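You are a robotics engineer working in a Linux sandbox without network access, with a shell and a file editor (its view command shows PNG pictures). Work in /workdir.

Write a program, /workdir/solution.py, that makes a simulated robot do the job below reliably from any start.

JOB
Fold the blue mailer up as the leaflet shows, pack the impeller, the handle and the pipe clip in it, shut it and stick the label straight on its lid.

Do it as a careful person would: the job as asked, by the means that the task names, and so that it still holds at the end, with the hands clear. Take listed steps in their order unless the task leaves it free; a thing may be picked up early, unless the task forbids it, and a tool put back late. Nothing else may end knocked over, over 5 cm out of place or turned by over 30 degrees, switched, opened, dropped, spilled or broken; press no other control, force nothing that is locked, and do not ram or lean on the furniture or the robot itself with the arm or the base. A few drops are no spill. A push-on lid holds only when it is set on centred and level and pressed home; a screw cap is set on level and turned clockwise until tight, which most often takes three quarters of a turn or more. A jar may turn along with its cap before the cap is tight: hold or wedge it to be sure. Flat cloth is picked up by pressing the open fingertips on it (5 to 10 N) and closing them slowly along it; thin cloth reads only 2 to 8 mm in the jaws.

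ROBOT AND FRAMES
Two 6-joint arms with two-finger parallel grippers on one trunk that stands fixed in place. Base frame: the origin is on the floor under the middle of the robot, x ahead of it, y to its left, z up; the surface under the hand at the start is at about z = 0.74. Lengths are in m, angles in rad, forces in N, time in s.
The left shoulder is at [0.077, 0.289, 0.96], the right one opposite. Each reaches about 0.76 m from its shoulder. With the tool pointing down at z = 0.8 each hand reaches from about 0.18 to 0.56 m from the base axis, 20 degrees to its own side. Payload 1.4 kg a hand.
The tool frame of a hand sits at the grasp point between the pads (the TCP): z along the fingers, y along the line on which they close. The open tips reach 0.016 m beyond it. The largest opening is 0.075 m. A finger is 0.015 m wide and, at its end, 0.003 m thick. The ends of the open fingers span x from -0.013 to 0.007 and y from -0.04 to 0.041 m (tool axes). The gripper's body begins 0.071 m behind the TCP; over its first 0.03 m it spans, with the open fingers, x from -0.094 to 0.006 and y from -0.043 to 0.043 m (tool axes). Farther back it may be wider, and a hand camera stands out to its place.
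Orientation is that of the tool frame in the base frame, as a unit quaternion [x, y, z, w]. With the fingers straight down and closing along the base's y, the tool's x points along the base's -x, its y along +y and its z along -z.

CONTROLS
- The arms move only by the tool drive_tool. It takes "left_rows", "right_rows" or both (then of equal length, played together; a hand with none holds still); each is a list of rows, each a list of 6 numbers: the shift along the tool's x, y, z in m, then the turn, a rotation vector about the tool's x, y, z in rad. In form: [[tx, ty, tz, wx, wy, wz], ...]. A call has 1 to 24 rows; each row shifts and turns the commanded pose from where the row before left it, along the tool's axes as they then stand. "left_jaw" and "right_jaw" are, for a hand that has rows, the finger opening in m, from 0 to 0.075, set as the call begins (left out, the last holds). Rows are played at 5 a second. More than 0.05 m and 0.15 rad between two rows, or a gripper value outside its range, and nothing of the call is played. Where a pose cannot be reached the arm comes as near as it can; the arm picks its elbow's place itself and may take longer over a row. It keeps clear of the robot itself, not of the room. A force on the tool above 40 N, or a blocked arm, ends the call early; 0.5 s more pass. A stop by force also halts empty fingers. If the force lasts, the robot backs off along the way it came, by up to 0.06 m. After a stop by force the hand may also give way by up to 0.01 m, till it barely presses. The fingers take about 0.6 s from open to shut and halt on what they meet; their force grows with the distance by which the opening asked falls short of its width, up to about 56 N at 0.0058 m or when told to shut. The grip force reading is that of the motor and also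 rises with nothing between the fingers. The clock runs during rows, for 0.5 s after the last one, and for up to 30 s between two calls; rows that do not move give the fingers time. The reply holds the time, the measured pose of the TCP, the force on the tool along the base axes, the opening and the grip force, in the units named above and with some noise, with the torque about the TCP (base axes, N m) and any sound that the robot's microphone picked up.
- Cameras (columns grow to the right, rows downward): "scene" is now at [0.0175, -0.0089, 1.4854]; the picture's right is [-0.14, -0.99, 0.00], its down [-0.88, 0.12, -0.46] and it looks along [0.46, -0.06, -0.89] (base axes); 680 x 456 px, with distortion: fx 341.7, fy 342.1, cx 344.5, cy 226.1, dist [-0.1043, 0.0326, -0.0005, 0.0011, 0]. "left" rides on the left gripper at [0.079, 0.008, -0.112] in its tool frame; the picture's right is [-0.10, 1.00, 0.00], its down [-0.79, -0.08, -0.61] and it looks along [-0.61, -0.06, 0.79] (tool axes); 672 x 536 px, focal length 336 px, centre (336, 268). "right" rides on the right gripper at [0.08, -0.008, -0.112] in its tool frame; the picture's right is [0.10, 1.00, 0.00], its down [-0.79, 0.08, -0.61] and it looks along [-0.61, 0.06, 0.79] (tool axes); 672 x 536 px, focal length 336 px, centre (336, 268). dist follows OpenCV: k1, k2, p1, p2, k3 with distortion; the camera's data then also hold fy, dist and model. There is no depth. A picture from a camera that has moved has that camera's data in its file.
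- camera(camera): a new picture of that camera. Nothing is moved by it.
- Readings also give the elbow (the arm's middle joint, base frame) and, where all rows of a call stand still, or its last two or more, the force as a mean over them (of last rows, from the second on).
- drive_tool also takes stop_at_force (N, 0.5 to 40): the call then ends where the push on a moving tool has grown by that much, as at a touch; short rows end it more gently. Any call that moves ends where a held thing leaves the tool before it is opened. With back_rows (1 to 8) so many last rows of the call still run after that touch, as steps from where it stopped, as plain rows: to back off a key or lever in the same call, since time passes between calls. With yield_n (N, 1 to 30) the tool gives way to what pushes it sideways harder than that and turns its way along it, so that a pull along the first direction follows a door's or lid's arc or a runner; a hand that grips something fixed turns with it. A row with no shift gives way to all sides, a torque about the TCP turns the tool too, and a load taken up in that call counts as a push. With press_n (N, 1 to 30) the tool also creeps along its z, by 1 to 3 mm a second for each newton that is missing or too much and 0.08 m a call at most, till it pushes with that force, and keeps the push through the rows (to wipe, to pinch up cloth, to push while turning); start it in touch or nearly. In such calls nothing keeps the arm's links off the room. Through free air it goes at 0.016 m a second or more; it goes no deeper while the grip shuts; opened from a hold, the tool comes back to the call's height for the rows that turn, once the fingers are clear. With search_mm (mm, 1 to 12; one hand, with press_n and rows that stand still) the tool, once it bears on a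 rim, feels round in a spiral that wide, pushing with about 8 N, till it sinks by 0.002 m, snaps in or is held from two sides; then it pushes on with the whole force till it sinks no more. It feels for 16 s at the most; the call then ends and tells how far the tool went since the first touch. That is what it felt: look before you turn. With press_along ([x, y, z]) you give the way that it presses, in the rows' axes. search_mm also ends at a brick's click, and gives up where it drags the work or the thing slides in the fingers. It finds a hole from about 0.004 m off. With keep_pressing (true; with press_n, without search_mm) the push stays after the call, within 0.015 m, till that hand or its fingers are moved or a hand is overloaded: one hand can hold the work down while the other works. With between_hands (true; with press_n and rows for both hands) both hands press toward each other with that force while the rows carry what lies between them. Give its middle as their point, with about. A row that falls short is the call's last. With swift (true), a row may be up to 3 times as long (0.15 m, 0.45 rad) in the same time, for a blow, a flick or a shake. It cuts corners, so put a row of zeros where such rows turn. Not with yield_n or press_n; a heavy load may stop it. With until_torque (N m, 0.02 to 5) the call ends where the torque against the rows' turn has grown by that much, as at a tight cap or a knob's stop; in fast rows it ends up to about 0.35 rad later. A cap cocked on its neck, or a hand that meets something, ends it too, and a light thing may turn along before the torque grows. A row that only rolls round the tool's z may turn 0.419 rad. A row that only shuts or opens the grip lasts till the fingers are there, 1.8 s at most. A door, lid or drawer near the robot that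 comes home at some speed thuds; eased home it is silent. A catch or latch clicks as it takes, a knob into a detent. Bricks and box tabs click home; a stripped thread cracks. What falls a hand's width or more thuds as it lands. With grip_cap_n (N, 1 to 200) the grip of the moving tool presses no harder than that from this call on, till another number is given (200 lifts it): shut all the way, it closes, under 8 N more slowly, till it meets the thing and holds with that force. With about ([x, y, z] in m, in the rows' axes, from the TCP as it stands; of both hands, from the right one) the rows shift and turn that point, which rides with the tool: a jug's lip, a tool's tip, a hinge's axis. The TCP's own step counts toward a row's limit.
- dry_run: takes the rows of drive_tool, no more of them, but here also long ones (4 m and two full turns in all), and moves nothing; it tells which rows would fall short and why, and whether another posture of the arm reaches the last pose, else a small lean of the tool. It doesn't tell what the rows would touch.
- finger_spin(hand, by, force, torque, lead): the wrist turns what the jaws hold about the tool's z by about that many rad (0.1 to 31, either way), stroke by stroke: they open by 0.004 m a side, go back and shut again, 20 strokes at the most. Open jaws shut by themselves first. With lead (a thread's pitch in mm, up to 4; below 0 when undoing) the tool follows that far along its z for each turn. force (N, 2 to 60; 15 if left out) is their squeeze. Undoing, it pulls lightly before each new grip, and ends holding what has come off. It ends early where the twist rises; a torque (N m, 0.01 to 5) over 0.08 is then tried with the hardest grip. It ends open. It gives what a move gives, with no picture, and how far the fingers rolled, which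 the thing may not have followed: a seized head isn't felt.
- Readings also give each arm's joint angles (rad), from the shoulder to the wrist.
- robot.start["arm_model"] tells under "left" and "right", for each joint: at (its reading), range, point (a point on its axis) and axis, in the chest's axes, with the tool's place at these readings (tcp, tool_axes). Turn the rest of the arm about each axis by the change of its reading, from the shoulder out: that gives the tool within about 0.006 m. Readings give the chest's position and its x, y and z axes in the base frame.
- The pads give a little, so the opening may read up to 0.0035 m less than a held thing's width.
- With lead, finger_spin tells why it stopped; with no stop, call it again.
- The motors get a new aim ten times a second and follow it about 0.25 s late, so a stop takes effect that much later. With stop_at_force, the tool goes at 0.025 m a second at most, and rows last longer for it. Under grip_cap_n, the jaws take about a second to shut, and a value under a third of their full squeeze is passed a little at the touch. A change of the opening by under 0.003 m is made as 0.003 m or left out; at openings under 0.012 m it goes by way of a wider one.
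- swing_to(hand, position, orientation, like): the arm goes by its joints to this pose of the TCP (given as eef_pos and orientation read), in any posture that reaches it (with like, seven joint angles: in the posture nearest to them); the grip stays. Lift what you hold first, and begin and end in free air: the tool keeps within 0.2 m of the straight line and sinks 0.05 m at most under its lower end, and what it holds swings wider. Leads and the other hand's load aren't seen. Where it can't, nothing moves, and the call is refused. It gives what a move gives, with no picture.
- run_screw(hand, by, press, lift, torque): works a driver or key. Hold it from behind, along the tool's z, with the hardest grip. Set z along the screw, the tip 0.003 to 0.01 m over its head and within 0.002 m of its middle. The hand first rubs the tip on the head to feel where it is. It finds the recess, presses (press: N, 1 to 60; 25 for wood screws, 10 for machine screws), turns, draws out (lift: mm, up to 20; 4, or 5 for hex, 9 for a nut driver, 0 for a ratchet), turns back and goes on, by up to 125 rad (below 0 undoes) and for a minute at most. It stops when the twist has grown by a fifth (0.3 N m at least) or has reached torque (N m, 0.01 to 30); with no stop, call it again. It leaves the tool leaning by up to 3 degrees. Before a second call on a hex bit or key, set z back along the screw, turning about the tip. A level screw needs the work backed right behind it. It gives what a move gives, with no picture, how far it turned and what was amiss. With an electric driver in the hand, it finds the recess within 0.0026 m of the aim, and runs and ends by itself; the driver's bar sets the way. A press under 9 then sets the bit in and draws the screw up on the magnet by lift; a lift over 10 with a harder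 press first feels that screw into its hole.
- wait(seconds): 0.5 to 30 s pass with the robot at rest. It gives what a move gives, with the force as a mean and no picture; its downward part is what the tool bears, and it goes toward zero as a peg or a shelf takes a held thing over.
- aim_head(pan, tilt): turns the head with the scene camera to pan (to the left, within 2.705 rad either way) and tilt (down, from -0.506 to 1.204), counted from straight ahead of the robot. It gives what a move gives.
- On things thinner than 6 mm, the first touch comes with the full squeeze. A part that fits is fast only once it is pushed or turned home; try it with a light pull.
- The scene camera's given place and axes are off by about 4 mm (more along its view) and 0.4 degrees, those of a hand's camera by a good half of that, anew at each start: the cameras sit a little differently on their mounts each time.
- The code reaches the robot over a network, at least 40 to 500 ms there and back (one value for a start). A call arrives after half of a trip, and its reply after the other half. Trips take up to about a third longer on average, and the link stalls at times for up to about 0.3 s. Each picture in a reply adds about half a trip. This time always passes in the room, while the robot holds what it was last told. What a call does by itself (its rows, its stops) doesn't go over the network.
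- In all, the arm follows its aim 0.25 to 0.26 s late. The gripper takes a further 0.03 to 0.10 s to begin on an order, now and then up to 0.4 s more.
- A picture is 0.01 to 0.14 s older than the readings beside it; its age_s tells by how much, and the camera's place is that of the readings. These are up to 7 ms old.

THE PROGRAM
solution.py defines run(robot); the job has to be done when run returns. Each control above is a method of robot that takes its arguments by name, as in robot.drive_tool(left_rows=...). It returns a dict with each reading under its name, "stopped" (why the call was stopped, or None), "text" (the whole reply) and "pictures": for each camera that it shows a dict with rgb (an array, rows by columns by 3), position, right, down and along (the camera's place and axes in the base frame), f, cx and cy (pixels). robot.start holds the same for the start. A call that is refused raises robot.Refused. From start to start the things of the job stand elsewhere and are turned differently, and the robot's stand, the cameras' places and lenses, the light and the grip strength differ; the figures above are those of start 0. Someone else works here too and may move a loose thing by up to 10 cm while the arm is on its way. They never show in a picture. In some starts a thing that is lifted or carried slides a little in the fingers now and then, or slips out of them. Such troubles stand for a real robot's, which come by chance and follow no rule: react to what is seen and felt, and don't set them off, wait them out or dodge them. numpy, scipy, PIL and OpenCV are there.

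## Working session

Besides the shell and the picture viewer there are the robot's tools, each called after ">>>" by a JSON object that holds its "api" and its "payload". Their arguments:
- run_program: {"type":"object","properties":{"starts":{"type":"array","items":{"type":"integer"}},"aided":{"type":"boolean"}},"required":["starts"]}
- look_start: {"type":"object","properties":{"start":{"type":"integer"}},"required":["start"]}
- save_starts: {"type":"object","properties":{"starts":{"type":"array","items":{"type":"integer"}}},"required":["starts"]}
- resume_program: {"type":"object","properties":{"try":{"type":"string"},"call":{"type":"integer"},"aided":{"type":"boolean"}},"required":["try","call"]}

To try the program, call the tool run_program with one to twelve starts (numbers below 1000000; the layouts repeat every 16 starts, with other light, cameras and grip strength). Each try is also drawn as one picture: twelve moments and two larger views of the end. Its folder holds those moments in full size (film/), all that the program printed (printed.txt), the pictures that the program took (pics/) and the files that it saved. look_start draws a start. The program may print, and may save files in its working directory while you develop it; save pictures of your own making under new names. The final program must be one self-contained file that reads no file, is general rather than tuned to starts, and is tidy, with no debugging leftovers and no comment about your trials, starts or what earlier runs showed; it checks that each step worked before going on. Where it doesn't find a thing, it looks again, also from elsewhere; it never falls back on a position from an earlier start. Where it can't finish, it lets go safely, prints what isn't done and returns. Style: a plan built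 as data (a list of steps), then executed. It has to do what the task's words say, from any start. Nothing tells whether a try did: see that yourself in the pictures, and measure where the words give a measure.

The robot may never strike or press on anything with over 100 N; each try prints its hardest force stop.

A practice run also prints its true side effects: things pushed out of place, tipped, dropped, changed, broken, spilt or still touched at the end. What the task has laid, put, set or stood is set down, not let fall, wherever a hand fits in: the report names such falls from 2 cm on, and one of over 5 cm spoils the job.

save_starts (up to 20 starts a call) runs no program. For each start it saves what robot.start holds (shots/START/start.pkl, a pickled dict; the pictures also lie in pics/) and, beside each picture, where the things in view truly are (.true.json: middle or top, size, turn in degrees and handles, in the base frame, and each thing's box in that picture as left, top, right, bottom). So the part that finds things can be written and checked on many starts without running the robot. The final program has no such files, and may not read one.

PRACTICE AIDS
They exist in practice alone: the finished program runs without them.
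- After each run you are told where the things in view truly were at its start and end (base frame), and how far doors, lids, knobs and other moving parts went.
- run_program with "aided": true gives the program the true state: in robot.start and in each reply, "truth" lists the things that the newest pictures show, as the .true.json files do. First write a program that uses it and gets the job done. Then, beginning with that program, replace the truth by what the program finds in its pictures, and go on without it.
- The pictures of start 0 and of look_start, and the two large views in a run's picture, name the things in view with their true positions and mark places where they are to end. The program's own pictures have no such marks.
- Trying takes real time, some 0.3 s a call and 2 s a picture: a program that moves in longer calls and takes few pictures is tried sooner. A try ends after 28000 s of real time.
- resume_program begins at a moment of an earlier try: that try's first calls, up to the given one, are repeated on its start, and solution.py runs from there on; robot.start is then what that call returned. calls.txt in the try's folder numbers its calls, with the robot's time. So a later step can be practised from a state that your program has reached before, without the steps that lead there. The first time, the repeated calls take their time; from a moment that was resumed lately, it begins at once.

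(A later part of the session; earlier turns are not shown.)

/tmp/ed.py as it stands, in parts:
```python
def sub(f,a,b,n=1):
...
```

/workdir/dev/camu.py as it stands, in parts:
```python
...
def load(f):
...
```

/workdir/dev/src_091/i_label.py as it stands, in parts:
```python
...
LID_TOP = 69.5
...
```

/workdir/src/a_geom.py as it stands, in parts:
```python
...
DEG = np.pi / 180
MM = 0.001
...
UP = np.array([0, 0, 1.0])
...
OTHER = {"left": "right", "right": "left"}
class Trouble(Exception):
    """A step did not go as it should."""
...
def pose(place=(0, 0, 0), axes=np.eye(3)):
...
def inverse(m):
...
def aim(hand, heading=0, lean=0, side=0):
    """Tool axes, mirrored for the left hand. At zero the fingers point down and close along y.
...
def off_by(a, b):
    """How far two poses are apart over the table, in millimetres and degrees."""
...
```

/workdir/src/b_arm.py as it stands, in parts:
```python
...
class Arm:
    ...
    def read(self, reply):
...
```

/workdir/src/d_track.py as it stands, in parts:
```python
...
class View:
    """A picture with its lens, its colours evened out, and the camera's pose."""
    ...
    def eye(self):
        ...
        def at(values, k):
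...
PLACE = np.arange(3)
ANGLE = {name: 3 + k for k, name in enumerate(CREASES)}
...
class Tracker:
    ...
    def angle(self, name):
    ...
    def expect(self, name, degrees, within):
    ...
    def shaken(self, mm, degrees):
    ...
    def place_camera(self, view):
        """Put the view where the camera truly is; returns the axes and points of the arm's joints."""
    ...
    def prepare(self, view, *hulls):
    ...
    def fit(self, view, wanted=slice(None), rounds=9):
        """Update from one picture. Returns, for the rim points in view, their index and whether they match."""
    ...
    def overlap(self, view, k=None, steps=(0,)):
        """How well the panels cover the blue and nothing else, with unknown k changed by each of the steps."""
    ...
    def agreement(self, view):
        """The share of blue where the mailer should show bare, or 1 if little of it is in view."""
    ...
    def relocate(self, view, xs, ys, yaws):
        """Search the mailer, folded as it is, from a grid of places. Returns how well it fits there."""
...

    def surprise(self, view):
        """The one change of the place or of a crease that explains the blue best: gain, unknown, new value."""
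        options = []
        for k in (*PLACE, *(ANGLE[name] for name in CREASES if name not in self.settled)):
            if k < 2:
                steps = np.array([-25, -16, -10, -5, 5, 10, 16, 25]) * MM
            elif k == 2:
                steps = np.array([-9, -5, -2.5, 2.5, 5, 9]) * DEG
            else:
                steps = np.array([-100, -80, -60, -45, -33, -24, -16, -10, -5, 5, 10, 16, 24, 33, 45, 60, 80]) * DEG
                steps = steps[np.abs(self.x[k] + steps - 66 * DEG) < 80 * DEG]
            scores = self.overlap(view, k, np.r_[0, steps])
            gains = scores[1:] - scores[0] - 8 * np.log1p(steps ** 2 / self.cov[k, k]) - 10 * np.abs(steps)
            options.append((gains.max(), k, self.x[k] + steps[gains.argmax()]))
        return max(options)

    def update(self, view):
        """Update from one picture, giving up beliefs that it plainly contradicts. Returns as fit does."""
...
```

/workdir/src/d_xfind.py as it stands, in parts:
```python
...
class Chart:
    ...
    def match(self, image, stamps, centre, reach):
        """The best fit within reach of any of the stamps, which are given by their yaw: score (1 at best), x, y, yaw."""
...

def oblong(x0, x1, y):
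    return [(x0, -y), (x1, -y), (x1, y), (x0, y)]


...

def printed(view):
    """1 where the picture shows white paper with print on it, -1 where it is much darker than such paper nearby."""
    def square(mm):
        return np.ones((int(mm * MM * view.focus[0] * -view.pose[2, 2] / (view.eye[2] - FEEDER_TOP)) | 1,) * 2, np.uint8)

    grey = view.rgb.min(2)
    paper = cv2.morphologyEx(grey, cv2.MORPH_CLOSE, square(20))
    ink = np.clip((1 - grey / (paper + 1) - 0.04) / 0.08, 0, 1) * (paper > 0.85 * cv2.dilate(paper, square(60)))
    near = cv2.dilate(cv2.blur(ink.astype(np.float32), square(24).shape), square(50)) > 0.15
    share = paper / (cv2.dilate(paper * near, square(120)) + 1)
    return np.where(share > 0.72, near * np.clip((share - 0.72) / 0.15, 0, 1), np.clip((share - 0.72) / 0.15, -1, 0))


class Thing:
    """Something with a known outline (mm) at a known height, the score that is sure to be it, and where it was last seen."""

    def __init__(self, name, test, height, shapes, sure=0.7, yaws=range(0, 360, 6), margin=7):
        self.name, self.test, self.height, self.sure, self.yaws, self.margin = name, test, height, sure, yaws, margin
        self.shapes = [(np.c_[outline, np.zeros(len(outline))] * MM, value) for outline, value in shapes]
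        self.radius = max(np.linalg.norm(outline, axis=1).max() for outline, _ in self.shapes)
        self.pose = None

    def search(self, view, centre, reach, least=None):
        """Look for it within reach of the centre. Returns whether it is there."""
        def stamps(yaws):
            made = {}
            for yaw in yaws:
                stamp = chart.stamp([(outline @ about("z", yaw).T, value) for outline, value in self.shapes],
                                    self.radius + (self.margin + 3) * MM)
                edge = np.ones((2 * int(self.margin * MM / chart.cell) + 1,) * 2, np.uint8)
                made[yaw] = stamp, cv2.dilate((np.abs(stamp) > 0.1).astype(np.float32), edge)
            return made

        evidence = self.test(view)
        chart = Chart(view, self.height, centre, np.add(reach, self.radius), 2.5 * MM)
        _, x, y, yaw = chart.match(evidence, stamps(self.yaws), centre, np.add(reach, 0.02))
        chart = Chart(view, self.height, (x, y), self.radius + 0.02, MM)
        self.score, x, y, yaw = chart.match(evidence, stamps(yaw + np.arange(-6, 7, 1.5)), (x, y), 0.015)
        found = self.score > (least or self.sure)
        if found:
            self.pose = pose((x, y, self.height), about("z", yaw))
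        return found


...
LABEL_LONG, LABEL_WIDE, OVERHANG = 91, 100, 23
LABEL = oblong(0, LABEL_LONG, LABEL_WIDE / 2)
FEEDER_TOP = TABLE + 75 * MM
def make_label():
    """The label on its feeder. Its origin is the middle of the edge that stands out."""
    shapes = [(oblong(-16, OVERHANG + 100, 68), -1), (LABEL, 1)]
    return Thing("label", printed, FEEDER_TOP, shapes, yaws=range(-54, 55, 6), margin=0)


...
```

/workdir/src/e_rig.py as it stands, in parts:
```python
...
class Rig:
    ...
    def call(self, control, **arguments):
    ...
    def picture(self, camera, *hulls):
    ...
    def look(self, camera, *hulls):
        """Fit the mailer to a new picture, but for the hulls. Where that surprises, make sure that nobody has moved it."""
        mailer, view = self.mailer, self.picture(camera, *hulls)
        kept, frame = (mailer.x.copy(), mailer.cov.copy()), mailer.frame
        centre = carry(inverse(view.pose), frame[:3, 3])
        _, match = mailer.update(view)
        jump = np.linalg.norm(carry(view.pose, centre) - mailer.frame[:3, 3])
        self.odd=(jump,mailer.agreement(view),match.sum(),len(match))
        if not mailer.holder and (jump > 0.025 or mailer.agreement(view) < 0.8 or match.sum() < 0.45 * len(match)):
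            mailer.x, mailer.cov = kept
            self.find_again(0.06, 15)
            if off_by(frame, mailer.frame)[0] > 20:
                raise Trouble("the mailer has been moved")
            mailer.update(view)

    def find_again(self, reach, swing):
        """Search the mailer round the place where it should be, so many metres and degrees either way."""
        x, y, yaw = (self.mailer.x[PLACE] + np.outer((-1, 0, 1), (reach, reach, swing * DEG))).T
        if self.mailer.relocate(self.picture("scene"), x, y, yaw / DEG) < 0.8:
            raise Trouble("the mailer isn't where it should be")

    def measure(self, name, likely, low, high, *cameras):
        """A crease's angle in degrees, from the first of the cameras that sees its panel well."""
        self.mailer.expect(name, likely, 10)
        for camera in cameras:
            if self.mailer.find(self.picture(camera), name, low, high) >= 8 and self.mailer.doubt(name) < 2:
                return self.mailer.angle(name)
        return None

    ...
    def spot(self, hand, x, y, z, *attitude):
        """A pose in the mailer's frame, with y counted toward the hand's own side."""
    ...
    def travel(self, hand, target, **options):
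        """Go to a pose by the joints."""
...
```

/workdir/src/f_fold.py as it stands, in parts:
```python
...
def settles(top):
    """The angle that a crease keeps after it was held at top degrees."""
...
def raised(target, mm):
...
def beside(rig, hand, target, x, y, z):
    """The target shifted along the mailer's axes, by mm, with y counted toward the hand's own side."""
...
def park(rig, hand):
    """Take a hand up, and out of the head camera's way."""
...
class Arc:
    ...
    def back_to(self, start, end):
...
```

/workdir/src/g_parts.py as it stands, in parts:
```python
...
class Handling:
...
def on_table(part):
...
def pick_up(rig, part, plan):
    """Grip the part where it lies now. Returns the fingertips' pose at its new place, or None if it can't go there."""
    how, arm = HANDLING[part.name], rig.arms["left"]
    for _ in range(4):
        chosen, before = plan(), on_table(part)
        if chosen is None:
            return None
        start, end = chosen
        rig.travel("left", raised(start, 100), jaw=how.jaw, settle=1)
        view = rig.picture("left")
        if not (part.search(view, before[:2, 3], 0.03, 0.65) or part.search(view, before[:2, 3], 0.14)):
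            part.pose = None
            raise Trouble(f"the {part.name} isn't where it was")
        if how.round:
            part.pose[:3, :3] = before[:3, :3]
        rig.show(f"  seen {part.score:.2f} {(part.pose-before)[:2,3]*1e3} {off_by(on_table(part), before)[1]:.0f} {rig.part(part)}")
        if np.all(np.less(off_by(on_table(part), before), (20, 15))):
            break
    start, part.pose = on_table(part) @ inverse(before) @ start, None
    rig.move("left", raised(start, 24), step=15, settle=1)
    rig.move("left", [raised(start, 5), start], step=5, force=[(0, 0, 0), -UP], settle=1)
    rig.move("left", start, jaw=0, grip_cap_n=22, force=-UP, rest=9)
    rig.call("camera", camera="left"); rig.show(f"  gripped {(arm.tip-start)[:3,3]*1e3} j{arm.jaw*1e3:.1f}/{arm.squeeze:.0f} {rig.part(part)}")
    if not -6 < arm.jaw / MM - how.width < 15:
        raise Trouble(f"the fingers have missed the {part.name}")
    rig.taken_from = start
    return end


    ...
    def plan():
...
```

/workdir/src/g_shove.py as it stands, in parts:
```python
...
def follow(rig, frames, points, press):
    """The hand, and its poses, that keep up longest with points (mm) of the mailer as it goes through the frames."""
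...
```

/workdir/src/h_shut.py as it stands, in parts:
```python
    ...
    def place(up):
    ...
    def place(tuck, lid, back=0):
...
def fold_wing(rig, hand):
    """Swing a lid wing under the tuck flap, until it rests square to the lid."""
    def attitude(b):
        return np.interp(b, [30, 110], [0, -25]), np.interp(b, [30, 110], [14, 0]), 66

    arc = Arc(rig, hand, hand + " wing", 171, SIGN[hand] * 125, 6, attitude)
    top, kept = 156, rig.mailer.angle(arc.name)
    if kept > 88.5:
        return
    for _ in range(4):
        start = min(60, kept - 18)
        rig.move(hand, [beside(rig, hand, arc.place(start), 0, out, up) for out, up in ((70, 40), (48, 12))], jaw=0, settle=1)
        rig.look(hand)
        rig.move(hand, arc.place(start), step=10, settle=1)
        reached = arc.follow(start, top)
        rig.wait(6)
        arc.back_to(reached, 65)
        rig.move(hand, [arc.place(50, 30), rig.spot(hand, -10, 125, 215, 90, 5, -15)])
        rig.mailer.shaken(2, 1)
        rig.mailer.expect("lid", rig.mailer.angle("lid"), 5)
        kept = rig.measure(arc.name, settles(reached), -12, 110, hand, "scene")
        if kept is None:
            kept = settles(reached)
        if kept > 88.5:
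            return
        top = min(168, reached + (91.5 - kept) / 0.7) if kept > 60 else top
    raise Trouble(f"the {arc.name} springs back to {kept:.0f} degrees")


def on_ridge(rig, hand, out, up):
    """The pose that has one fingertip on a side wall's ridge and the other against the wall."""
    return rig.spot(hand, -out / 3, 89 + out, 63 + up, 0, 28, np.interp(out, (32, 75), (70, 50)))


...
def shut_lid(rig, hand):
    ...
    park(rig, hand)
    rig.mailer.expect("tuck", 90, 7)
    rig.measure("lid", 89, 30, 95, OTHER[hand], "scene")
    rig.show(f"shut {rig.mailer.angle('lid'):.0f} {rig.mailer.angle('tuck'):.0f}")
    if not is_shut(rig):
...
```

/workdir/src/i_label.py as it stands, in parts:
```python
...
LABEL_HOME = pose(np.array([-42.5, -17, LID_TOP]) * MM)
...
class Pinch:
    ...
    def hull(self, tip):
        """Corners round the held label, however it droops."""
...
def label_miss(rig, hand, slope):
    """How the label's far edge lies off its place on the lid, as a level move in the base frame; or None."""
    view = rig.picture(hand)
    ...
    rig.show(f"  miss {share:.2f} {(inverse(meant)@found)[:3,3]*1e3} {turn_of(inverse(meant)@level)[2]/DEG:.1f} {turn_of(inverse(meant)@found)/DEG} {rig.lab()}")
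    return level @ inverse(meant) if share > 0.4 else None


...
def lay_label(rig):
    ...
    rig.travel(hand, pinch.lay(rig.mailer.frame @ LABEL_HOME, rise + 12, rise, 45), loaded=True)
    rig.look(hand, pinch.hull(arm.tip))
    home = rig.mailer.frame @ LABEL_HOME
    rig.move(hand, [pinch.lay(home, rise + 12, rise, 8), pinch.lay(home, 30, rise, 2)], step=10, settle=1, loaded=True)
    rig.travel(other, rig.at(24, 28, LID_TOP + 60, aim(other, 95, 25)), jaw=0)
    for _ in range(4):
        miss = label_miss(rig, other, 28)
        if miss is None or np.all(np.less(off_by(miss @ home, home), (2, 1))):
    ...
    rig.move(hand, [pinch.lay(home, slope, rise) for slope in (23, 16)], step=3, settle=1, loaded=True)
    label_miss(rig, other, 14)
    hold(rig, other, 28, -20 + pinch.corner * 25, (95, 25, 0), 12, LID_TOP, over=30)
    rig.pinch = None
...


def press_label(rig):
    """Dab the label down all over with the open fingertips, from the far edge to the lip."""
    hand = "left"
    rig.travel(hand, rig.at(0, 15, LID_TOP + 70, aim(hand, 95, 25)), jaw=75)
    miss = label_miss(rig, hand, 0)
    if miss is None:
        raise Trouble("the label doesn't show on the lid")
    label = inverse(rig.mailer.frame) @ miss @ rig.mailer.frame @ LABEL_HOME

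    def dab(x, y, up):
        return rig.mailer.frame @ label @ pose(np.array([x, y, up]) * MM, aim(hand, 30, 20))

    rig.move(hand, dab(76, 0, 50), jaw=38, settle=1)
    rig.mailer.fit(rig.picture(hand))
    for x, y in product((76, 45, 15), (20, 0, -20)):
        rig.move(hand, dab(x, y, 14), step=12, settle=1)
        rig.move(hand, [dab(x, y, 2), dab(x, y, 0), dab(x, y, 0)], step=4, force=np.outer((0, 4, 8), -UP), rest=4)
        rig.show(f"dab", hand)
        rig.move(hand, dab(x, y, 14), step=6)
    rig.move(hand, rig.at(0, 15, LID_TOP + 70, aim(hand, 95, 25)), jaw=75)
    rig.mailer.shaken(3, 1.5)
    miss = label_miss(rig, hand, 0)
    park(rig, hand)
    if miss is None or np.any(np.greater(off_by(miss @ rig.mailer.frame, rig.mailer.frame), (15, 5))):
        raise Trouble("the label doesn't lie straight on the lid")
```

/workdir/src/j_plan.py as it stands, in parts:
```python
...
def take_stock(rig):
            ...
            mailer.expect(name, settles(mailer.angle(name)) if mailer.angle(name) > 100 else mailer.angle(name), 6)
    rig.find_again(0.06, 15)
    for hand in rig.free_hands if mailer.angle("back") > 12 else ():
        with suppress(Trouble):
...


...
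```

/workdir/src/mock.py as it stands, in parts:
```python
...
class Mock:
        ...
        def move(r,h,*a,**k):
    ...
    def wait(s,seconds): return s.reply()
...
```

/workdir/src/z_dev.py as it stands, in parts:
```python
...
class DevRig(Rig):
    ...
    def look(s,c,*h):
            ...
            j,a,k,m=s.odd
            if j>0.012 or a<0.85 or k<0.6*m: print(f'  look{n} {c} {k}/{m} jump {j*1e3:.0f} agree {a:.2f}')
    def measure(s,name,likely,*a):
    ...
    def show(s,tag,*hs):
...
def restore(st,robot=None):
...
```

```bash
cd /workdir; cat > /tmp/t7.py <<'E'
import sys,pickle,cv2,glob,re,numpy as np
sys.path.insert(0,'/workdir'); import solution as S
for d in sorted(glob.glob('runs/09[89]_*')):
    log=open(d+'/log.txt').read()
    ns=[int(n) for n in re.findall(r'^(?:roof [56]|down \[).*? #(\d+)',log,re.M)]+[int(n)-k for n in re.findall(r'^shut \S+ \S+ #(\d+)',log,re.M) for k in (0,1)]
    o=[]
    for k in sorted(set(ns)):
        try: c,pic,st,fresh=pickle.load(open(f'{d}/look{k:03d}.pkl','rb'))
        except Exception: continue
        if c!='right': continue
        r=S.restore(st); m=r.mailer; v=S.View(c,pic); m.prepare(v)
        m.expect('tuck',90,10); m.expect('lid',90,4)
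        a=np.arange(-50,2,2.); sc=m.overlap(v,S.ANGLE['lid'],a*S.DEG); b=90+a[np.argmax(sc+a*2)]
        m.shaken(2,1); m.update(v)
        o.append(f"{fresh.get('lid',0):.0f}:{m.angle('lid'):.0f},{b:.0f}")
    if o: sys.stdout.write(f'{d[5:]}: '+' '.join(o)+'\n')
E
python3 /tmp/t7.py
```

```text
098_start104: 37:40,40 49:52,52 59:62,62 67:69,70 74:75,76 78:80,80 82:83,84 88:90,90 91:90,90 91:90,90
099_start112: 42:46,44 58:61,62 65:68,68 66:69,70 74:76,76 82:84,84 87:90,90 91:90,90 91:90,90 91:90,90
099_start114: 42:43,44 62:63,64 68:69,68 65:66,66 75:76,76 81:82,82 86:90,88 91:90,90 91:90,90 91:91,90
099_start118: 39:42,42 59:62,62 66:68,68 65:68,68 76:78,78 80:82,82 84:85,86 91:90,90 91:90,90 91:90,90
099_start119: 73:72,74 77:76,76 82:82,82 78:79,78 78:79,78 78:80,80 84:90,86 91:90,90 91:90,90 91:90,90
099_start120: 38:41,40 54:58,58 63:66,66 66:69,68 73:75,76 78:81,80 83:85,86 91:90,90 91:90,90 91:90,90
099_start121: 47:50,50 56:59,58 64:67,66 68:71,70 75:78,78 77:79,80 84:90,86 91:90,90 91:90,90 91:90,90
099_start122: 65:65,66 72:71,72 78:77,78 75:75,76 76:77,76 82:83,82 86:90,90 91:91,90 91:91,90 91:91,90
```

```bash
cd /workdir/src; cat > /tmp/e3.py <<'E'
import sys; sys.path.insert(0,'/tmp')
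from ed import sub
import re
# label finder
s=open('d_xfind.py').read()
a=s.index('def printed(view):'); b=s.index('class Thing:')
s=s[:a]+'''def contrast(view):
    """1 where the picture is as light as anything within a finger's width on the feeder's level, -1 where it is as dark."""
    size = int(0.026 * view.focus[0] * -view.pose[2, 2] / (view.eye[2] - FEEDER_TOP)) | 1
    grey = cv2.GaussianBlur(view.rgb.min(2), (0, 0), size / 16)
    light, dark = (extreme(grey, np.ones((size, size), np.uint8)) for extreme in (cv2.dilate, cv2.erode))
    return np.clip(2.5 * (2 * grey - light - dark) / (1.04 * light - dark + 3), -1, 1)


'''+s[b:]
open('d_xfind.py','w').write(s)
sub('d_xfind.py','''def oblong(x0, x1, y):
    return [(x0, -y), (x1, -y), (x1, y), (x0, y)]''','''def oblong(x0, x1, y, middle=0):
    return [(x0, middle - y), (x1, middle - y), (x1, middle + y), (x0, middle + y)]''')
sub('d_xfind.py','''    shapes = [(oblong(-16, OVERHANG + 100, 68), -1), (LABEL, 1)]
    return Thing("label", printed, FEEDER_TOP, shapes, yaws=range(-54, 55, 6), margin=0)''','''    feeder, text, bar_code = oblong(OVERHANG, LABEL_LONG + 11, 60), oblong(42, 86, 32, 11), oblong(11, 25, 32, 2)
    return Thing("label", contrast, FEEDER_TOP, [(feeder, -1), (LABEL, 1), (text, 0), (bar_code, -1)], yaws=range(-48, 49, 6), margin=0)''')
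sub('d_xfind.py','''        self.score, x, y, yaw = chart.match(evidence, stamps(yaw + np.arange(-6, 7, 1.5)), (x, y), 0.015)''','''        yaws = yaw + np.arange(-6, 7, 1.5) if len(self.yaws) > 1 else self.yaws
        self.score, x, y, yaw = chart.match(evidence, stamps(yaws), (x, y), 0.015)''')
# look
s=open('e_rig.py').read()
a=s.index('        if not mailer.holder and (jump'); b=s.index('    def find_again')
s=s[:a]+'''        if not mailer.holder and (jump > 0.012 or mailer.agreement(view) < 0.87 or match.sum() < 0.55 * len(match)):
            mailer.x, mailer.cov = kept
            self.check_place()
            mailer.update(view)
            if mailer.agreement(view) < 0.65:
                raise Trouble("the mailer isn't where it should be")

    def check_place(self):
        """See with the head's camera whether the mailer still stands where it should."""
        mailer, view = self.mailer, self.picture("scene")
        kept, frame, before = (mailer.x.copy(), mailer.cov.copy()), mailer.frame, mailer.overlap(view)[0]
        mailer.search_near(view)
        shift, turned = off_by(frame, mailer.frame)
        self.show(f"  check {shift:.0f} {turned:.0f} {before:.0f} {mailer.overlap(view)[0]:.0f} {mailer.agreement(view):.2f}")
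        if (shift < 10 and turned < 4) or mailer.overlap(view)[0] < 1.05 * before + 15:
            mailer.x, mailer.cov = kept
            mailer.place_camera(view)
        elif shift > 20:
            raise Trouble("the mailer has been moved")

'''+s[b:]
a=s.index('    def find_again'); b=s.index('    def measure')
s=s[:a]+s[b:]
open('e_rig.py','w').write(s)
sub('d_track.py','''    def surprise(self, view):''','''    def search_near(self, view):
        """Search the mailer round the place where it should be. Returns how well it fits."""
        x, y, yaw = (self.x[PLACE] + np.outer((-1, 0, 1), (0.06, 0.06, 15 * DEG))).T
        return self.relocate(view, x, y, yaw / DEG)

    def surprise(self, view):''')
sub('j_plan.py','''    rig.find_again(0.06, 15)
''','''    if mailer.search_near(rig.picture("scene")) < 0.8:
        raise Trouble("the mailer isn't where it should be")
''')
# shut
sub('h_shut.py','''    rig.mailer.expect("tuck", 90, 7)
    rig.measure("lid", 89, 30, 95, OTHER[hand], "scene")
''','''    rig.mailer.expect("tuck", 90, 10)
    rig.mailer.expect("lid", 90, 4)
    rig.mailer.shaken(2, 1)
    rig.mailer.update(rig.picture(OTHER[hand]))
''')
s=open('h_shut.py').read()
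a=s.index('    top, kept = 156, rig.mailer'); b=s.index('def on_ridge')
s=s[:a]+'''    top, nudge, kept = 156, False, rig.mailer.angle(arc.name)
    if kept > 88.5:
        return
    for _ in range(5):
        start, nudge = min(60, kept - 18), 66 < kept < 84 and not nudge
        rig.move(hand, [beside(rig, hand, arc.place(start), 0, out, up) for out, up in ((70, 40), (48, 12))], jaw=0, settle=1)
        rig.look(hand)
        rig.move(hand, arc.place(start), step=10, settle=1)
        reached = arc.follow(start, 97 if nudge else top)
        rig.wait(1 if nudge else 6)
        arc.back_to(reached, 65)
        rig.picture(hand); rig.show("  backed", hand)
        rig.move(hand, [arc.place(50, 30), rig.spot(hand, -10, 125, 215, 90, 5, -15)])
        rig.mailer.shaken(2, 1)
        rig.mailer.expect("lid", rig.mailer.angle("lid"), 5)
        likely = 92 if nudge else settles(reached)
        kept = rig.measure(arc.name, likely, -12, 110, hand, "scene") or likely
        if kept > 88.5:
            return
        if nudge or kept >= 84:
            top = min(168, top + 7)
    raise Trouble(f"the {arc.name} springs back to {kept:.0f} degrees")


'''+s[b:]
s=s.replace('''    """Swing a lid wing under the tuck flap, until it rests square to the lid."""''','''    """Swing a lid wing under the tuck flap, until it rests square to the lid. A wing that is nearly there only needs a nudge."""''')
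open('h_shut.py','w').write(s)
# parts
s=open('g_parts.py').read()
a=s.index('    for _ in range(4):\n        chosen, before'); b=s.index('    rig.move("left", [raised(start, 5), start]')
s=s[:a]+'''
    def has_stayed(before):
        return np.all(np.less(off_by(part.pose, before), (20, 15)))

    for _ in range(4):
        chosen, before = plan(), part.pose
        if chosen is None:
            return None
        grip, end = inverse(on_table(part)) @ chosen[0], chosen[1]
        rig.travel("left", raised(chosen[0], 100), jaw=how.jaw, settle=1)
        view = rig.picture("left")
        if not (part.search(view, before[:2, 3], 0.03, 0.65) or part.search(view, before[:2, 3], 0.14)):
            part.pose = None
            raise Trouble(f"the {part.name} isn't where it was")
        rig.show(f"  seen {part.score:.2f} {(part.pose-before)[:2,3]*1e3} {off_by(part.pose, before)[1]:.0f} {rig.part(part)}")
        if has_stayed(before):
            before = part.pose
            rig.move("left", raised(on_table(part) @ grip, 34), step=15, settle=1)
            found = part.search(rig.picture("left"), before[:2, 3], 0.005, 0.55)
            rig.show(f"  near {part.score:.2f} {(part.pose-before)[:2,3]*1e3} {off_by(part.pose, before)[1]:.0f} {rig.part(part)}")
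            if found and has_stayed(before):
                break
            part.pose = before
    start, part.pose = on_table(part) @ grip, None
    rig.move("left", raised(start, 24), step=10, settle=1)
'''+s[b:]
open('g_parts.py','w').write(s)
# label
sub('i_label.py','''    """How the label's far edge lies off its place on the lid, as a level move in the base frame; or None."""''','''    """How the label's far edge lies off its place on the lid, as a level move in the base frame or None, and its slope."""''')
sub('i_label.py','''    return level @ inverse(meant) if share > 0.4 else None''','''    return level @ inverse(meant) if share > 0.4 else None, -np.arcsin(found[2, 0]) / DEG''')
sub('i_label.py','''    rig.look(hand, pinch.hull(arm.tip))
    home = rig.mailer.frame @ LABEL_HOME
''','''    rig.check_place()
    rig.look(hand, pinch.hull(arm.tip))
    home = rig.mailer.frame @ LABEL_HOME
''')
sub('i_label.py','''    rig.travel(other, rig.at(24, 28, LID_TOP + 60, aim(other, 95, 25)), jaw=0)
    for _ in range(4):
        miss = label_miss(rig, other, 28)''','''    rig.check_place()
    rig.travel(other, rig.at(24, 28, LID_TOP + 60, aim(other, 95, 25)), jaw=0)
    rig.look(hand, pinch.hull(arm.tip))
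    for _ in range(4):
        miss, _ = label_miss(rig, other, 28)''')
sub('i_label.py','''    label_miss(rig, other, 14)
''','''    label_miss(rig, other, 14); rig.show("low")
''')
s=open('i_label.py').read()
a=s.index('def press_label(rig):')
s=s[:a]+'''def press_label(rig):
    """Dab the label down all over with the open fingertips, from the far edge to the lip, and the lid with it."""
    hand = "left"

    def inspect():
        rig.travel(hand, rig.at(0, 15, LID_TOP + 70, aim(hand, 95, 25)), jaw=75)
        rig.mailer.shaken(3, 1.5)
        miss, slope = label_miss(rig, hand, 0)
        if miss is None:
            raise Trouble("the label doesn't show on the lid")
        return inverse(rig.mailer.frame) @ miss @ rig.mailer.frame @ LABEL_HOME, slope

    def dab(x, y, up):
        return rig.mailer.frame @ label @ pose(np.array([x, y, up]) * MM, aim(hand, 30, 20))

    rig.check_place()
    label, slope = inspect()
    for spots in (list(product((76, 45, 15), (20, 0, -20))), [(15, 10)], [(30, 10)]):
        rig.move(hand, dab(*spots[0], 50), jaw=38, settle=1)
        rig.mailer.fit(rig.picture(hand))
        for x, y in spots:
            rig.move(hand, dab(x, y, 14), step=12, settle=1)
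            rig.move(hand, [dab(x, y, 2), dab(x, y, 0), dab(x, y, 0)], step=4, force=np.outer((0, 4, 8), -UP), rest=4)
            rig.move(hand, [dab(x, y, up) for up in (0, 0, 0, 3, 14)], step=4, force=np.outer((5, 2, 0, 0, 0), -UP))
            rig.call("camera", camera=hand); rig.show(f"dab", hand)
        rig.move(hand, dab(x, y, 45))
        label, slope = inspect()
        if slope < 0.5:
            break
    park(rig, hand)
    if np.any(np.greater(off_by(label, LABEL_HOME), (15, 5))):
        raise Trouble("the label doesn't lie straight on the lid")
    if slope > 3:
        raise Trouble("the lid doesn't stay down")
'''
open('i_label.py','w').write(s)
E
python3 /tmp/e3.py; grep -n "find_again\|how.round\|\.round\b" *.py; cat mock.py; cat g_shove.py
```

```text
b_arm.py:117:                raise Trouble(f"the {self.hand} hand can't reach {np.round(target[:3, 3], 3).tolist()}")
d_track.py:66:            cv2.fillConvexPoly(mask, np.round(pixels * 8).astype(np.int32), 1, shift=3)
d_xfind.py:27:            cv2.fillPoly(fine, [np.round(3 * (outline[:, 1::-1] / self.cell + n) + 1).astype(np.int32)], value)
e_rig.py:120:            raise Trouble(f"the {hand} hand can't reach {np.round(target[:3, 3], 3).tolist()}")
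g_parts.py:11:        self.round = len(turns) > 3
g_parts.py:87:            cost = 2e-4 * abs(lean - leans[0]) + 0.002 * start[0, 0] + (0 if how.round else 6e-4 * abs(yaw))
g_shove.py:171:    rig.find_again(0.03, 12)
rect.py:14:    cv2.putText(im,f'{run} {n} {c} eye{np.round(S.carry(S.inverse(k.frame),v.eye)*1e3)}',(60,34),0,0.4,(0,255,0),1); return im
z_dev.py:53:        for h in hs: o+=f"{h[0]}:{s.where(h)} F{np.round(s.arms[h].force@s.mailer.frame[:3,:3]).astype(int)} j{s.arms[h].jaw*1000:.1f}/{getattr(s.arms[h],'squeeze',0):.0f} "
z_dev.py:55:        b=m and (round(m['centre'][0]*500),round(m['centre'][1]*500),m['yaw'],m['tilt'],*np.round(s.mailer.x[:2]*300))
z_dev.py:105:    return f"L{p.round()} yaw{t['yaw']-m['yaw']:.0f} t{t['tilt']} z{t.get('foot_top_z')} f{s.truth.get('label feeder',{}).get('centre')}"
z_dev.py:110:    return f"T{(b if abs(b[1])<100 else c*1e3).round()} y{t['yaw']:.0f} t{t['tilt']} "+(f"e{(p.pose[:2,3]-c[:2])*1e3}" if p.pose is not None else '')
"kinematic stand-in for the robot: catches exceptions, unreachable poses and keep-clear hits. usage: mock.py start"
import sys,os,pickle,json,glob,io,contextlib
sys.path[:0]=['/workdir','/workdir/dev']; os.chdir('/workdir/dev'); import geo
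os.makedirs('/tmp/mock',exist_ok=True); os.chdir('/tmp/mock')
import solution as S, numpy as np
S.MOCK=True
import g2; os.chdir('/tmp/mock')
S.fit_sheet=lambda v,p,o,s:(p,float(v.name=="left" or M0.jaw["right"]>0.005))
def _reloc(t,*a):
    if t.x[:2].any(): return 1
    m=M0.rig.truth['blue mailer']; t.x[:3]=*m['centre'][:2],((m['yaw']+270)%360-180)*S.DEG; return 1
S.Tracker.relocate=_reloc; S.Tracker.agreement=lambda t,v:1
S.Tracker.update=lambda t,v:(np.arange(200),np.ones(200,bool))
def _search(t,v,c,r,least=0):
    if t.pose is None: T=M0.rig.truth[t.name]; lab=t.name=='label'; t.pose=S.pose(T['centre'],S.about('z',T['yaw']+90*lab))@S.pose((-0.0455*lab,0,0))
    t.score=1; M0.was[t.name]=S.on_table(t); return True
S.Thing.search=_search
_sd=S.set_down
def set_down(rig,end):
    part=rig.parts[rig.last]; part.pose=end@S.inverse(M0.at)@M0.was[part.name]; _sd(rig,end)
S.set_down=set_down
S.Tracker.surprise=lambda t,v:(-1,0,0)
S.Tracker.find=lambda t,v,n,lo,hi:(t.expect(n,t.angle(n),0.5),99)[1]
class Mock:
    class Refused(Exception): pass
    def __init__(s,n):
        s.start=pickle.load(open(f'/workdir/shots/{n}/start.pkl','rb')); t={}
        for f in glob.glob(f'/workdir/shots/{n}/pics/*.true.json'):
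            j=json.load(open(f)); t.update({x['name']:x for x in(j if isinstance(j,list) else j['things'])})
        s.start['truth']=list(t.values()); s.said=set()
        s.X={h:S.inverse(S.Arm(h,s.start).chain(S.Arm(h,s.start).q)[0])@S.View(h,s.start['pictures'][h]).told for h in S.HANDS}
    def attach(s,rig):
        s.rig=rig; rig.seed=False; s.q={h:a.q for h,a in rig.arms.items()}; s.jaw={h:a.jaw for h,a in rig.arms.items()}
        cm=S.Arm.commands
        def commands(arm,path,forces,*x):
            q=arm.wanted; out=cm(arm,path,forces,*x); o=rig.arms[S.OTHER[arm.hand]]; B=geo.full(o.hand,o.goal,o.wanted,o.jaw)
            for M,qc in list(zip(path,out))[::2]+[(path[-1],out[-1])]:
                C=geo.full(arm.hand,arm.chain(qc)[0]@S.TIP,qc,arm.jaw); Bc=geo.full(o.hand,o.chain(o.sent)[0]@S.TIP,o.sent,o.jaw)
                q=arm.solve(M,q); M0=M; M=arm.chain(q+arm.offset)[0]@S.TIP; bent=np.linalg.norm(S.turn_of(M0[:3,:3].T@M[:3,:3]))/S.DEG; A=geo.full(arm.hand,M,q,arm.jaw); l=geo.hand(arm.hand,arm.jaw)[1]; n=len(l)
                fr=rig.mailer.poses; hc=g2.handclear(arm.hand,M,s.jaw[arm.hand] if s.nj is None else s.nj,fr); hc.pop('plate'); hc.pop('table'); hc.update({'L'+k:d.min() for k,d in g2.pd(fr,A[n:]).items()})
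                for k,v,lim in(*[(k,v,0.003) for k,v in hc.items()],('cplate',geo.plate(C[:n,:3]).min(),0.010),('clink',(geo.plate(C[n:,:3])-C[n:,3]).min(),0.018),('carm',geo.armarm(C[::2],Bc[::2]),0.015),('plate',geo.plate(A[:n,:3]).min(),0.008),('arm',geo.armarm(A[::2],B[::2]),0.015),('feeder',(S.to_feeder(rig,A[:,:3])-A[:,3]).min() if rig.label.pose is not None and rig.step!='take_label' else 1,0.012),('table',A[:n][l>1,2].min()-0.74,0.008),('bent',-bent/1000,-0.001)):
                    if v<lim: s.warn(rig,arm.hand,k,v,M)
            return out
        S.Arm.commands=commands; mv=S.Rig.move
        def move(r,h,*a,**k):
            s.nj=k['jaw']/1000 if k.get('jaw') is not None else None; return mv(r,h,*a,**k)
        S.Rig.move=move
    nj=None; W={}; was={}
    def warn(s,rig,h,k,v,M):
        key=(rig.stage,h,k); p=S.carry(S.inverse(rig.mailer.frame),M[:3,3])*1e3; w=s.W.setdefault(key,[9,None,rig.n,rig.n]); w[3]=rig.n
        if v<w[0]: w[:2]=v,p
    def reply(s):
        r=dict(stopped=None,text='',t=0)
        for h,a in s.rig.arms.items():
            q=np.zeros(7); q[S.JOINTS]=s.q[h]; r.update({h+'_joint angles':q,h+'_eef_pos':a.chain(s.q[h])[0][:3,3],h+'_force':[0,0,0],h+'_gripper_width':0.009 if abs(s.jaw[h]-0.007)<1e-6 else max(s.jaw[h],0.002),h+'_grasp_force':33})
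        return r
    def drive_tool(s,**k):
        for h in S.HANDS:
            if h+'_rows' in k:
                R=np.array(k[h+'_rows']); assert len(R)<=24 and np.linalg.norm(R[:,:3],axis=1).max()<0.05 and np.linalg.norm(R[:,3:],axis=1).max()<0.15
                s.q[h]=s.rig.arms[h].wanted; s.jaw[h]=k.get(h+'_jaw',s.jaw[h])
        if k.get('grip_cap_n')==22:
            s.at=s.rig.arms['left'].goal; s.jaw['left']=S.HANDLING[s.rig.last].width/1e3
        r=s.reply()
        if abs(k.get('left_jaw',0)-0.013)<1e-9 or abs(k.get('right_jaw',0)-0.013)<1e-9: r['text']='heard: click, click'
        return r
    def swing_to(s,**k): return s.reply()
    def wait(s,seconds): return s.reply()
    def aim_head(s,pan,tilt): return s.reply()
    def camera(s,camera):
        p=dict(s.start['pictures'][camera]); p['rgb']=p['rgb']*0+120
        if camera in S.HANDS:
            M=s.rig.arms[camera].chain(s.q[camera])[0]@s.X[camera]; p.update(position=M[:3,3],right=M[:3,0],down=M[:3,1],along=M[:3,2])
        return dict(stopped=None,text='',pictures={camera:p})
o=io.StringIO()
M0=Mock(int(sys.argv[1]))
with contextlib.redirect_stdout(o): S.run(M0)
for l in o.getvalue().split('\n'):
    if l.startswith(('EXC','stroke')) or len(sys.argv)>2: print(l)
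    elif l.startswith('=='):
        k=int(l.split()[1]); w=[f"{h[0]}:{n} {v[0]*1e3:.0f}@{v[2]}-{v[3]}({v[1][0]:.0f},{v[1][1]:.0f},{v[1][2]:.0f})" for (st,h,n),v in Mock.W.items() if st==k and(len(sys.argv)<2 or os.environ.get('ALL') or n in('cplate','clink','carm','plate','arm','bent','table','feeder'))]
        if w or os.environ.get('V'): print(l.split(' t=')[0][:50],*w)


# ---------------------------------------------------------------- sliding the mailer

NEAREST, FARTHEST, LEFTMOST, ON_TABLE = 0.11, 0.63, 0.37, 0.27
SPOTS = [(0, 0, LID_TOP), (30, 0, 3), (180, 0, 3), (0, 122, 3), (0, -122, 3), (-20, 0, 3), (-90, 0, 3)]
EDGES = [((x, s * y, z), (nx, s * ny, 0)) for s in (1, -1) for x, y, z, nx, ny in (
    (52, 205, 0, 1, 0), (-52, 205, 0, -1, 0), (256, 72.6, 0, 0, 1), (190, 135.7, 0, 0, 1), (-83, 137, 0, 0, 1),
    (58, 72, 50, 1, 0), (-58, 72, 50, -1, 0), (42, 90, 50, 0, 1), (-42, 90, 50, 0, 1))]


def to_feeder(rig, points, k=0):
    local = carry(inverse(rig.label.pose), points) - ((OVERHANG + 60) * MM, 0, -0.05)
    return np.linalg.norm(np.maximum(np.abs(local) - (0.06, 0.06, 0.05), 0), axis=1)


def wide_of_robot(points, k):
    """The distance from the robot's plinth, less what the arm gives when it presses."""
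    return np.linalg.norm(np.maximum(points[:, ::2] - PLINTH - (0, 0.02), 0), axis=1) - 0.015


def on_card(rig, point):
    return rig.mailer.distance(carry(rig.mailer.frame, np.multiply([point], MM)))[0] < 0.005


def footing(rig):
    """In the mailer's frame: its rim, the middle of its weight, and the radius at which it rubs on the table."""
    poses = panel_poses(np.eye(4), rig.mailer.creases)
    corners = [carry(poses[name], panel.corners) for name, panel in PANELS.items()]
    areas = [cv2.contourArea(panel.corners[:, :2].astype(np.float32)) for panel in PANELS.values()]
    middle = np.average([points.mean(0) for points in corners], 0, areas) * (1, 1, 0)
    low = np.array([point for point in np.vstack(corners) if point[2] < 0.008])
    rim = np.vstack([carry(poses[name], panel.rim[::4, :3]) for name, panel in PANELS.items()])
    return rim, middle, np.linalg.norm(low - middle, axis=1).mean()


def trespass(rig, rim):
    """By how much the card is too near the robot, the leaflet, the parts or the feeder."""
    return max(0, NEAREST - rim[:, 0].min(), rim[:, 0].max() - FARTHEST, rim[:, 1].max() - LEFTMOST,
               0.015 - to_feeder(rig, rim).min())


def room_along(rig, hand, path, frames, press):
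    """The arm's least room up to each pose of a path that it follows while the mailer goes through the frames."""
    return rig.room(hand, [raised(path[0], 90), *path], 0, partial(to_feeder, rig), wide_of_robot,
                    lambda balls, k: rig.mailer.distance(balls, frames[max(0, k - 1)]) + 0.004 * (press < 5))[1:]


def digs(arm, place, onward):
    """Whether fingertips that rub on the table would wedge themselves on the way from one pose to the next."""
    q, way = arm.posture(place), (onward - place)[:3, 3]
    push = None if q is None else arm.spring(q, way)
    return q is None or -push[2] > 0.8 * push @ way / np.linalg.norm(way)


def follow(rig, frames, points, press):
    """The hand, and its poses, that keep up longest with points (mm) of the mailer as it goes through the frames."""
    best = (0, 0, None, [])
    for lean, heading, hand in product((15, 0, 30, -12), (0, 30, -30, 60, 90, -60), rig.free_hands):
        path = [pose(carry(frame, np.multiply(point, MM)), aim(hand, heading, lean)) for frame, point in zip(frames, points)]
        room = room_along(rig, hand, path, frames, press)
        n = int((room > 0.002).sum())
        if 0 < press < 5:
            n = next((k for k in range(1, n - 1, 2) if digs(rig.arms[hand], path[k], path[k + 1])), n)
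        if n and (n, room[n - 1]) > best[:2]:
            best = (n, room[n - 1], hand, path[:n])
            if n == len(frames) and room[-1] > 0.008:
                break
    return best[2:]


def way_to(rig, goal):
    """The mailer's frames from where it lies to the goal, passing left of the feeder."""
    start, rim = rig.mailer.frame, footing(rig)[0]
    frames, gap = [start, *between(start, goal, 0.025, 0.1)], min(0.015, to_feeder(rig, carry(start, rim)).min() - MM)
    for frame in frames:
        while to_feeder(rig, carry(frame, rim)).min() < gap:
            frame[1, 3] += 0.005
    return frames


def plan_haul(rig, goal):
    """A drag to the goal with each hand on an inner wall: each hand's path, the press, the mailer's frames. Or None."""
    frames, paths = way_to(rig, goal), {}
    for hand, lean, heading in product(HANDS, (5, 15, -5), (0, -30, 30)):
        spot = (30, SIGN[hand] * 200, 3)
        path = [pose(carry(frame, np.multiply(spot, MM)), aim(hand, heading, lean, 8)) for frame in frames]
        if hand not in paths and on_card(rig, spot) and path[0][0, 3] > ON_TABLE and room_along(rig, hand, path, frames, 8)[-1] > 0.004:
            paths[hand] = path
    return (paths, 8, frames) if len(paths) == 2 and off_by(frames[0], goal)[1] < 35 else None


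def plan_push(rig, goal):
    """A push at an edge that turns the mailer toward the goal's heading. As plan_haul."""
    frame, (rim, middle, radius) = rig.mailer.frame, footing(rig)
    wanted = turn_of(goal @ inverse(frame))[2]
    angles = np.linspace(0, wanted, 2 + int(abs(wanted) / 0.1))[:11]
    options, best = [], (0, None)

    def cost(place, angle):
        return abs(wanted - angle) / DEG + 40 * np.linalg.norm(carry(place, middle) - carry(goal, middle))

    for point, out in EDGES:
        lever = np.cross(out, np.multiply(point, MM) - middle)[2]
        if lever * wanted > 0 and on_card(rig, point):
            hub = middle + np.cross(out, UP) * radius ** 2 / lever
            frames = [frame @ pivot(hub, UP * angle) for angle in angles]
            faults = [trespass(rig, carry(place, rim)) + max(0, ON_TABLE - carry(place, np.multiply(point, MM))[0]) * 9
                      for place in frames]
            gains = [cost(frame, 0) - cost(*pair) for pair in zip(frames, angles)] - 1000 * np.maximum.accumulate(faults)
            options.append((gains.max(), point, out, frames[:gains.argmax() + 1], gains))
    for most, point, out, frames, gains in sorted(options, key=lambda option: -option[0]):
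        if most > best[0]:
            press, gaps = (0, (26, 8)) if point[2] else (3, (17, 5))
            frames = [frame, *frames]
            hand, path = follow(rig, frames, [point + np.multiply(out, gaps[k > 0]) for k in range(len(frames))], press)
            if len(path) > 2 and gains[len(path) - 2] > best[0]:
                best = gains[len(path) - 2], ({hand: path}, press, frames[:len(path)])
    return best[1]


def plan_drag(rig, goal):
    """A drag with one hand pressed on the card that takes its middle to the goal's. As plan_haul."""
    start, middle = rig.mailer.frame, footing(rig)[1]
    frames, best = way_to(rig, pose(carry(goal, middle) - carry(start, middle)) @ start), (1, None)
    for spot in SPOTS:
        if on_card(rig, spot) and carry(start, np.multiply(spot, MM))[0] > ON_TABLE and best[0] < len(frames):
            hand, path = follow(rig, frames, [spot] * len(frames), 9)
            if len(path) > best[0]:
                best = len(path), ({hand: path}, 9, frames[:len(path)])
    return best[1]


def slide(rig, paths, press):
    """Take the pressing fingertips along their paths together, pushing as hard as their lag asks for."""
    arms, last = {hand: rig.arms[hand] for hand in paths}, min(map(len, paths.values())) - 1
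    ways = {hand: (path[1] - path[0])[:3, 3] for hand, path in paths.items()}
    pushes = {hand: press * (0.4 * way / np.linalg.norm(way) - UP) for hand, way in ways.items()}
    for k in np.minimum(range(1, last + 5), last):
        commands = {}
        for hand, arm in arms.items():
            target = pose((*paths[hand][k][:2, 3], (arm.tip if press else arm.goal)[2, 3]), paths[hand][k][:3, :3])
            way = between(arm.goal, target, 0.008, 0.1)
            commands[hand] = arm.commands(way, [pushes[hand]] * len(way))
        rig.play(commands, 2, {})
        for hand, arm in arms.items():
            pushes[hand][:2] = np.clip(pushes[hand] + 0.6 * arm.shortfall(), -9, 9)[:2]
        rig.show(f"    {k} "+" ".join(f"{(a.tip-a.goal)[:3,3]*1e3} {pushes[h]} {a.shortfall()[2]:.1f}" for h,a in arms.items()))
        if k == last and all(np.linalg.norm((arm.tip - arm.goal)[:2, 3]) < 4 * MM for arm in arms.values()):
            break


def stroke(rig, paths, press, frames):
    """Come down where the paths begin and follow them, pressing down; then see where the mailer has got to."""
    for hand, path in paths.items():
        rig.show(f"stroke {hand} {press} {carry(inverse(frames[0]),path[0][:3,3])*1e3} {path[0][:3,2]*10} to {frames[-1][:2,3]*1e3} {turn_of(frames[-1])[2]/DEG:.0f}")
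        rig.travel(hand, raised(path[0], 90), jaw=0)
        rig.look(hand)
        paths[hand] = path = [rig.mailer.frame @ inverse(frames[0]) @ place for place in path]
        rig.move(hand, raised(path[0], 9), step=15, settle=1)
        rig.move(hand, [path[0]] * 2, step=3, force=np.outer((min(press, 4), press), -UP))
    slide(rig, paths, press)
    rig.show("  end "+" ".join(f"{(rig.arms[h].tip-rig.arms[h].goal)[:3,3]*1e3}" for h in paths))
    rig.mailer.x[PLACE] = *frames[-1][:2, 3], turn_of(frames[-1])[2]
    for hand, path in paths.items():
        here, way = pose(rig.arms[hand].tip[:3, 3], path[-1][:3, :3]), (path[-1] - path[-2])[:3, 3]
        rig.move(hand, [here, pose(0.012 * UP - 0.008 * way / np.linalg.norm(way) * (press < 5)) @ here], step=4,
                 force=[-press / 4 * UP, (0, 0, 0)])
    for hand in paths:
        park(rig, hand)
    rig.find_again(0.03, 12)
    rig.show("shoved")


def shove(rig, x, y, yaw, within=(12, 3)):
    """Slide the mailer to a place on the table, to within so many mm and degrees."""
    rig.home, goal = (x, y, yaw), pose((x, y, TABLE), about("z", yaw))
    for _ in range(14):
        middle = pose(footing(rig)[1])
        away, turned = np.greater(off_by(rig.mailer.frame @ middle, goal @ middle), within)
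        chosen = ((away or turned) and plan_haul(rig, goal)) or (turned and plan_push(rig, goal)) or (away and plan_drag(rig, goal))
        if not chosen:
            break
        stroke(rig, *chosen)
    if not rig.is_home(*np.multiply(within, 2)):
        raise Trouble("the mailer doesn't slide to its place")
```

```bash
cd /workdir/src; cat > /tmp/e4.py <<'E'
import sys; sys.path.insert(0,'/tmp')
from ed import sub
sub('d_track.py','''    def search_near(self, view):
        """Search the mailer round the place where it should be. Returns how well it fits."""
        x, y, yaw = (self.x[PLACE] + np.outer((-1, 0, 1), (0.06, 0.06, 15 * DEG))).T''','''    def search_near(self, view, reach=0.06, swing=15):
        """Search the mailer round the place where it should be, so many metres and degrees either way."""
        x, y, yaw = (self.x[PLACE] + np.outer((-1, 0, 1), (reach, reach, swing * DEG))).T''')
sub('e_rig.py','''    def measure(self''','''    def find_again(self, *bounds):
        if self.mailer.search_near(self.picture("scene"), *bounds) < 0.8:
            raise Trouble("the mailer isn't where it should be")

    def measure(self''')
sub('j_plan.py','''    if mailer.search_near(rig.picture("scene")) < 0.8:
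        raise Trouble("the mailer isn't where it should be")
''','''    rig.find_again()
''')
sub('e_rig.py','''    def check_place(self):''','''    def check_place(self, *hulls):''')
sub('e_rig.py','''self.mailer, self.picture("scene")
        kept''','''self.mailer, self.picture("scene", *hulls)
        kept''')
sub('e_rig.py','''            self.check_place()''','''            self.check_place(*hulls)''')
sub('e_rig.py','''< 1.05 * before + 15:''','''< before + 60:''')
sub('i_label.py','''    rig.check_place()
    rig.look(hand, pinch''','''    rig.check_place(pinch.hull(arm.tip))
    rig.look(hand, pinch''')
sub('i_label.py','''    rig.check_place()
    rig.travel(other''','''    rig.check_place(pinch.hull(arm.tip))
    rig.travel(other''')
sub('z_dev.py','''            if j>0.012 or a<0.85 or k<0.6*m:''','''            if j>0.012 or a<0.87 or k<0.55*m:''')
E
python3 /tmp/e4.py; ./mk.py x/all.py; time python3 mock.py 8; sed -n '/def look/,/def measure/p' e_rig.py
```

```text
== 4 step_back @58 l:bent -3@58-58(401,503,160)
stroke left 8 [ 30. 200.   3.] [ 0.9 -1.4 -9.9] to [325.  20.] 0 #62 
stroke right 8 [  30. -200.    3.] [ 0.9  1.4 -9.9] to [325.  20.] 0 #66 
stroke left 8 [ 30. 200.   3.] [ 0.9 -1.4 -9.9] to [420.  75.] 0 #173 
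stroke right 8 [  30. -200.    3.] [ 0.9  1.4 -9.9] to [420.  75.] 0 #177 
== 40 fold_tuck right @456 r:bent -6@460-460(32,-48,176)
    def look(self, camera, *hulls):
        """Fit the mailer to a new picture, but for the hulls. Where that surprises, make sure that nobody has moved it."""
        mailer, view = self.mailer, self.picture(camera, *hulls)
        kept, frame = (mailer.x.copy(), mailer.cov.copy()), mailer.frame
        centre = carry(inverse(view.pose), frame[:3, 3])
        _, match = mailer.update(view)
        jump = np.linalg.norm(carry(view.pose, centre) - mailer.frame[:3, 3])
        self.odd=(jump,mailer.agreement(view),match.sum(),len(match))
        if not mailer.holder and (jump > 0.012 or mailer.agreement(view) < 0.87 or match.sum() < 0.55 * len(match)):
            mailer.x, mailer.cov = kept
            self.check_place(*hulls)
            mailer.update(view)
            if mailer.agreement(view) < 0.65:
                raise Trouble("the mailer isn't where it should be")

    def check_place(self, *hulls):
        """See with the head's camera whether the mailer still stands where it should."""
        mailer, view = self.mailer, self.picture("scene", *hulls)
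        kept, frame, before = (mailer.x.copy(), mailer.cov.copy()), mailer.frame, mailer.overlap(view)[0]
        mailer.search_near(view)
        shift, turned = off_by(frame, mailer.frame)
        self.show(f"  check {shift:.0f} {turned:.0f} {before:.0f} {mailer.overlap(view)[0]:.0f} {mailer.agreement(view):.2f}")
        if (shift < 10 and turned < 4) or mailer.overlap(view)[0] < before + 60:
            mailer.x, mailer.cov = kept
            mailer.place_camera(view)
        elif shift > 20:
            raise Trouble("the mailer has been moved")

    def find_again(self, *bounds):
        if self.mailer.search_near(self.picture("scene"), *bounds) < 0.8:
            raise Trouble("the mailer isn't where it should be")

    def measure(self, name, likely, low, high, *cameras):
real	0m43.889s
user	0m42.918s
sys	0m1.049s
```

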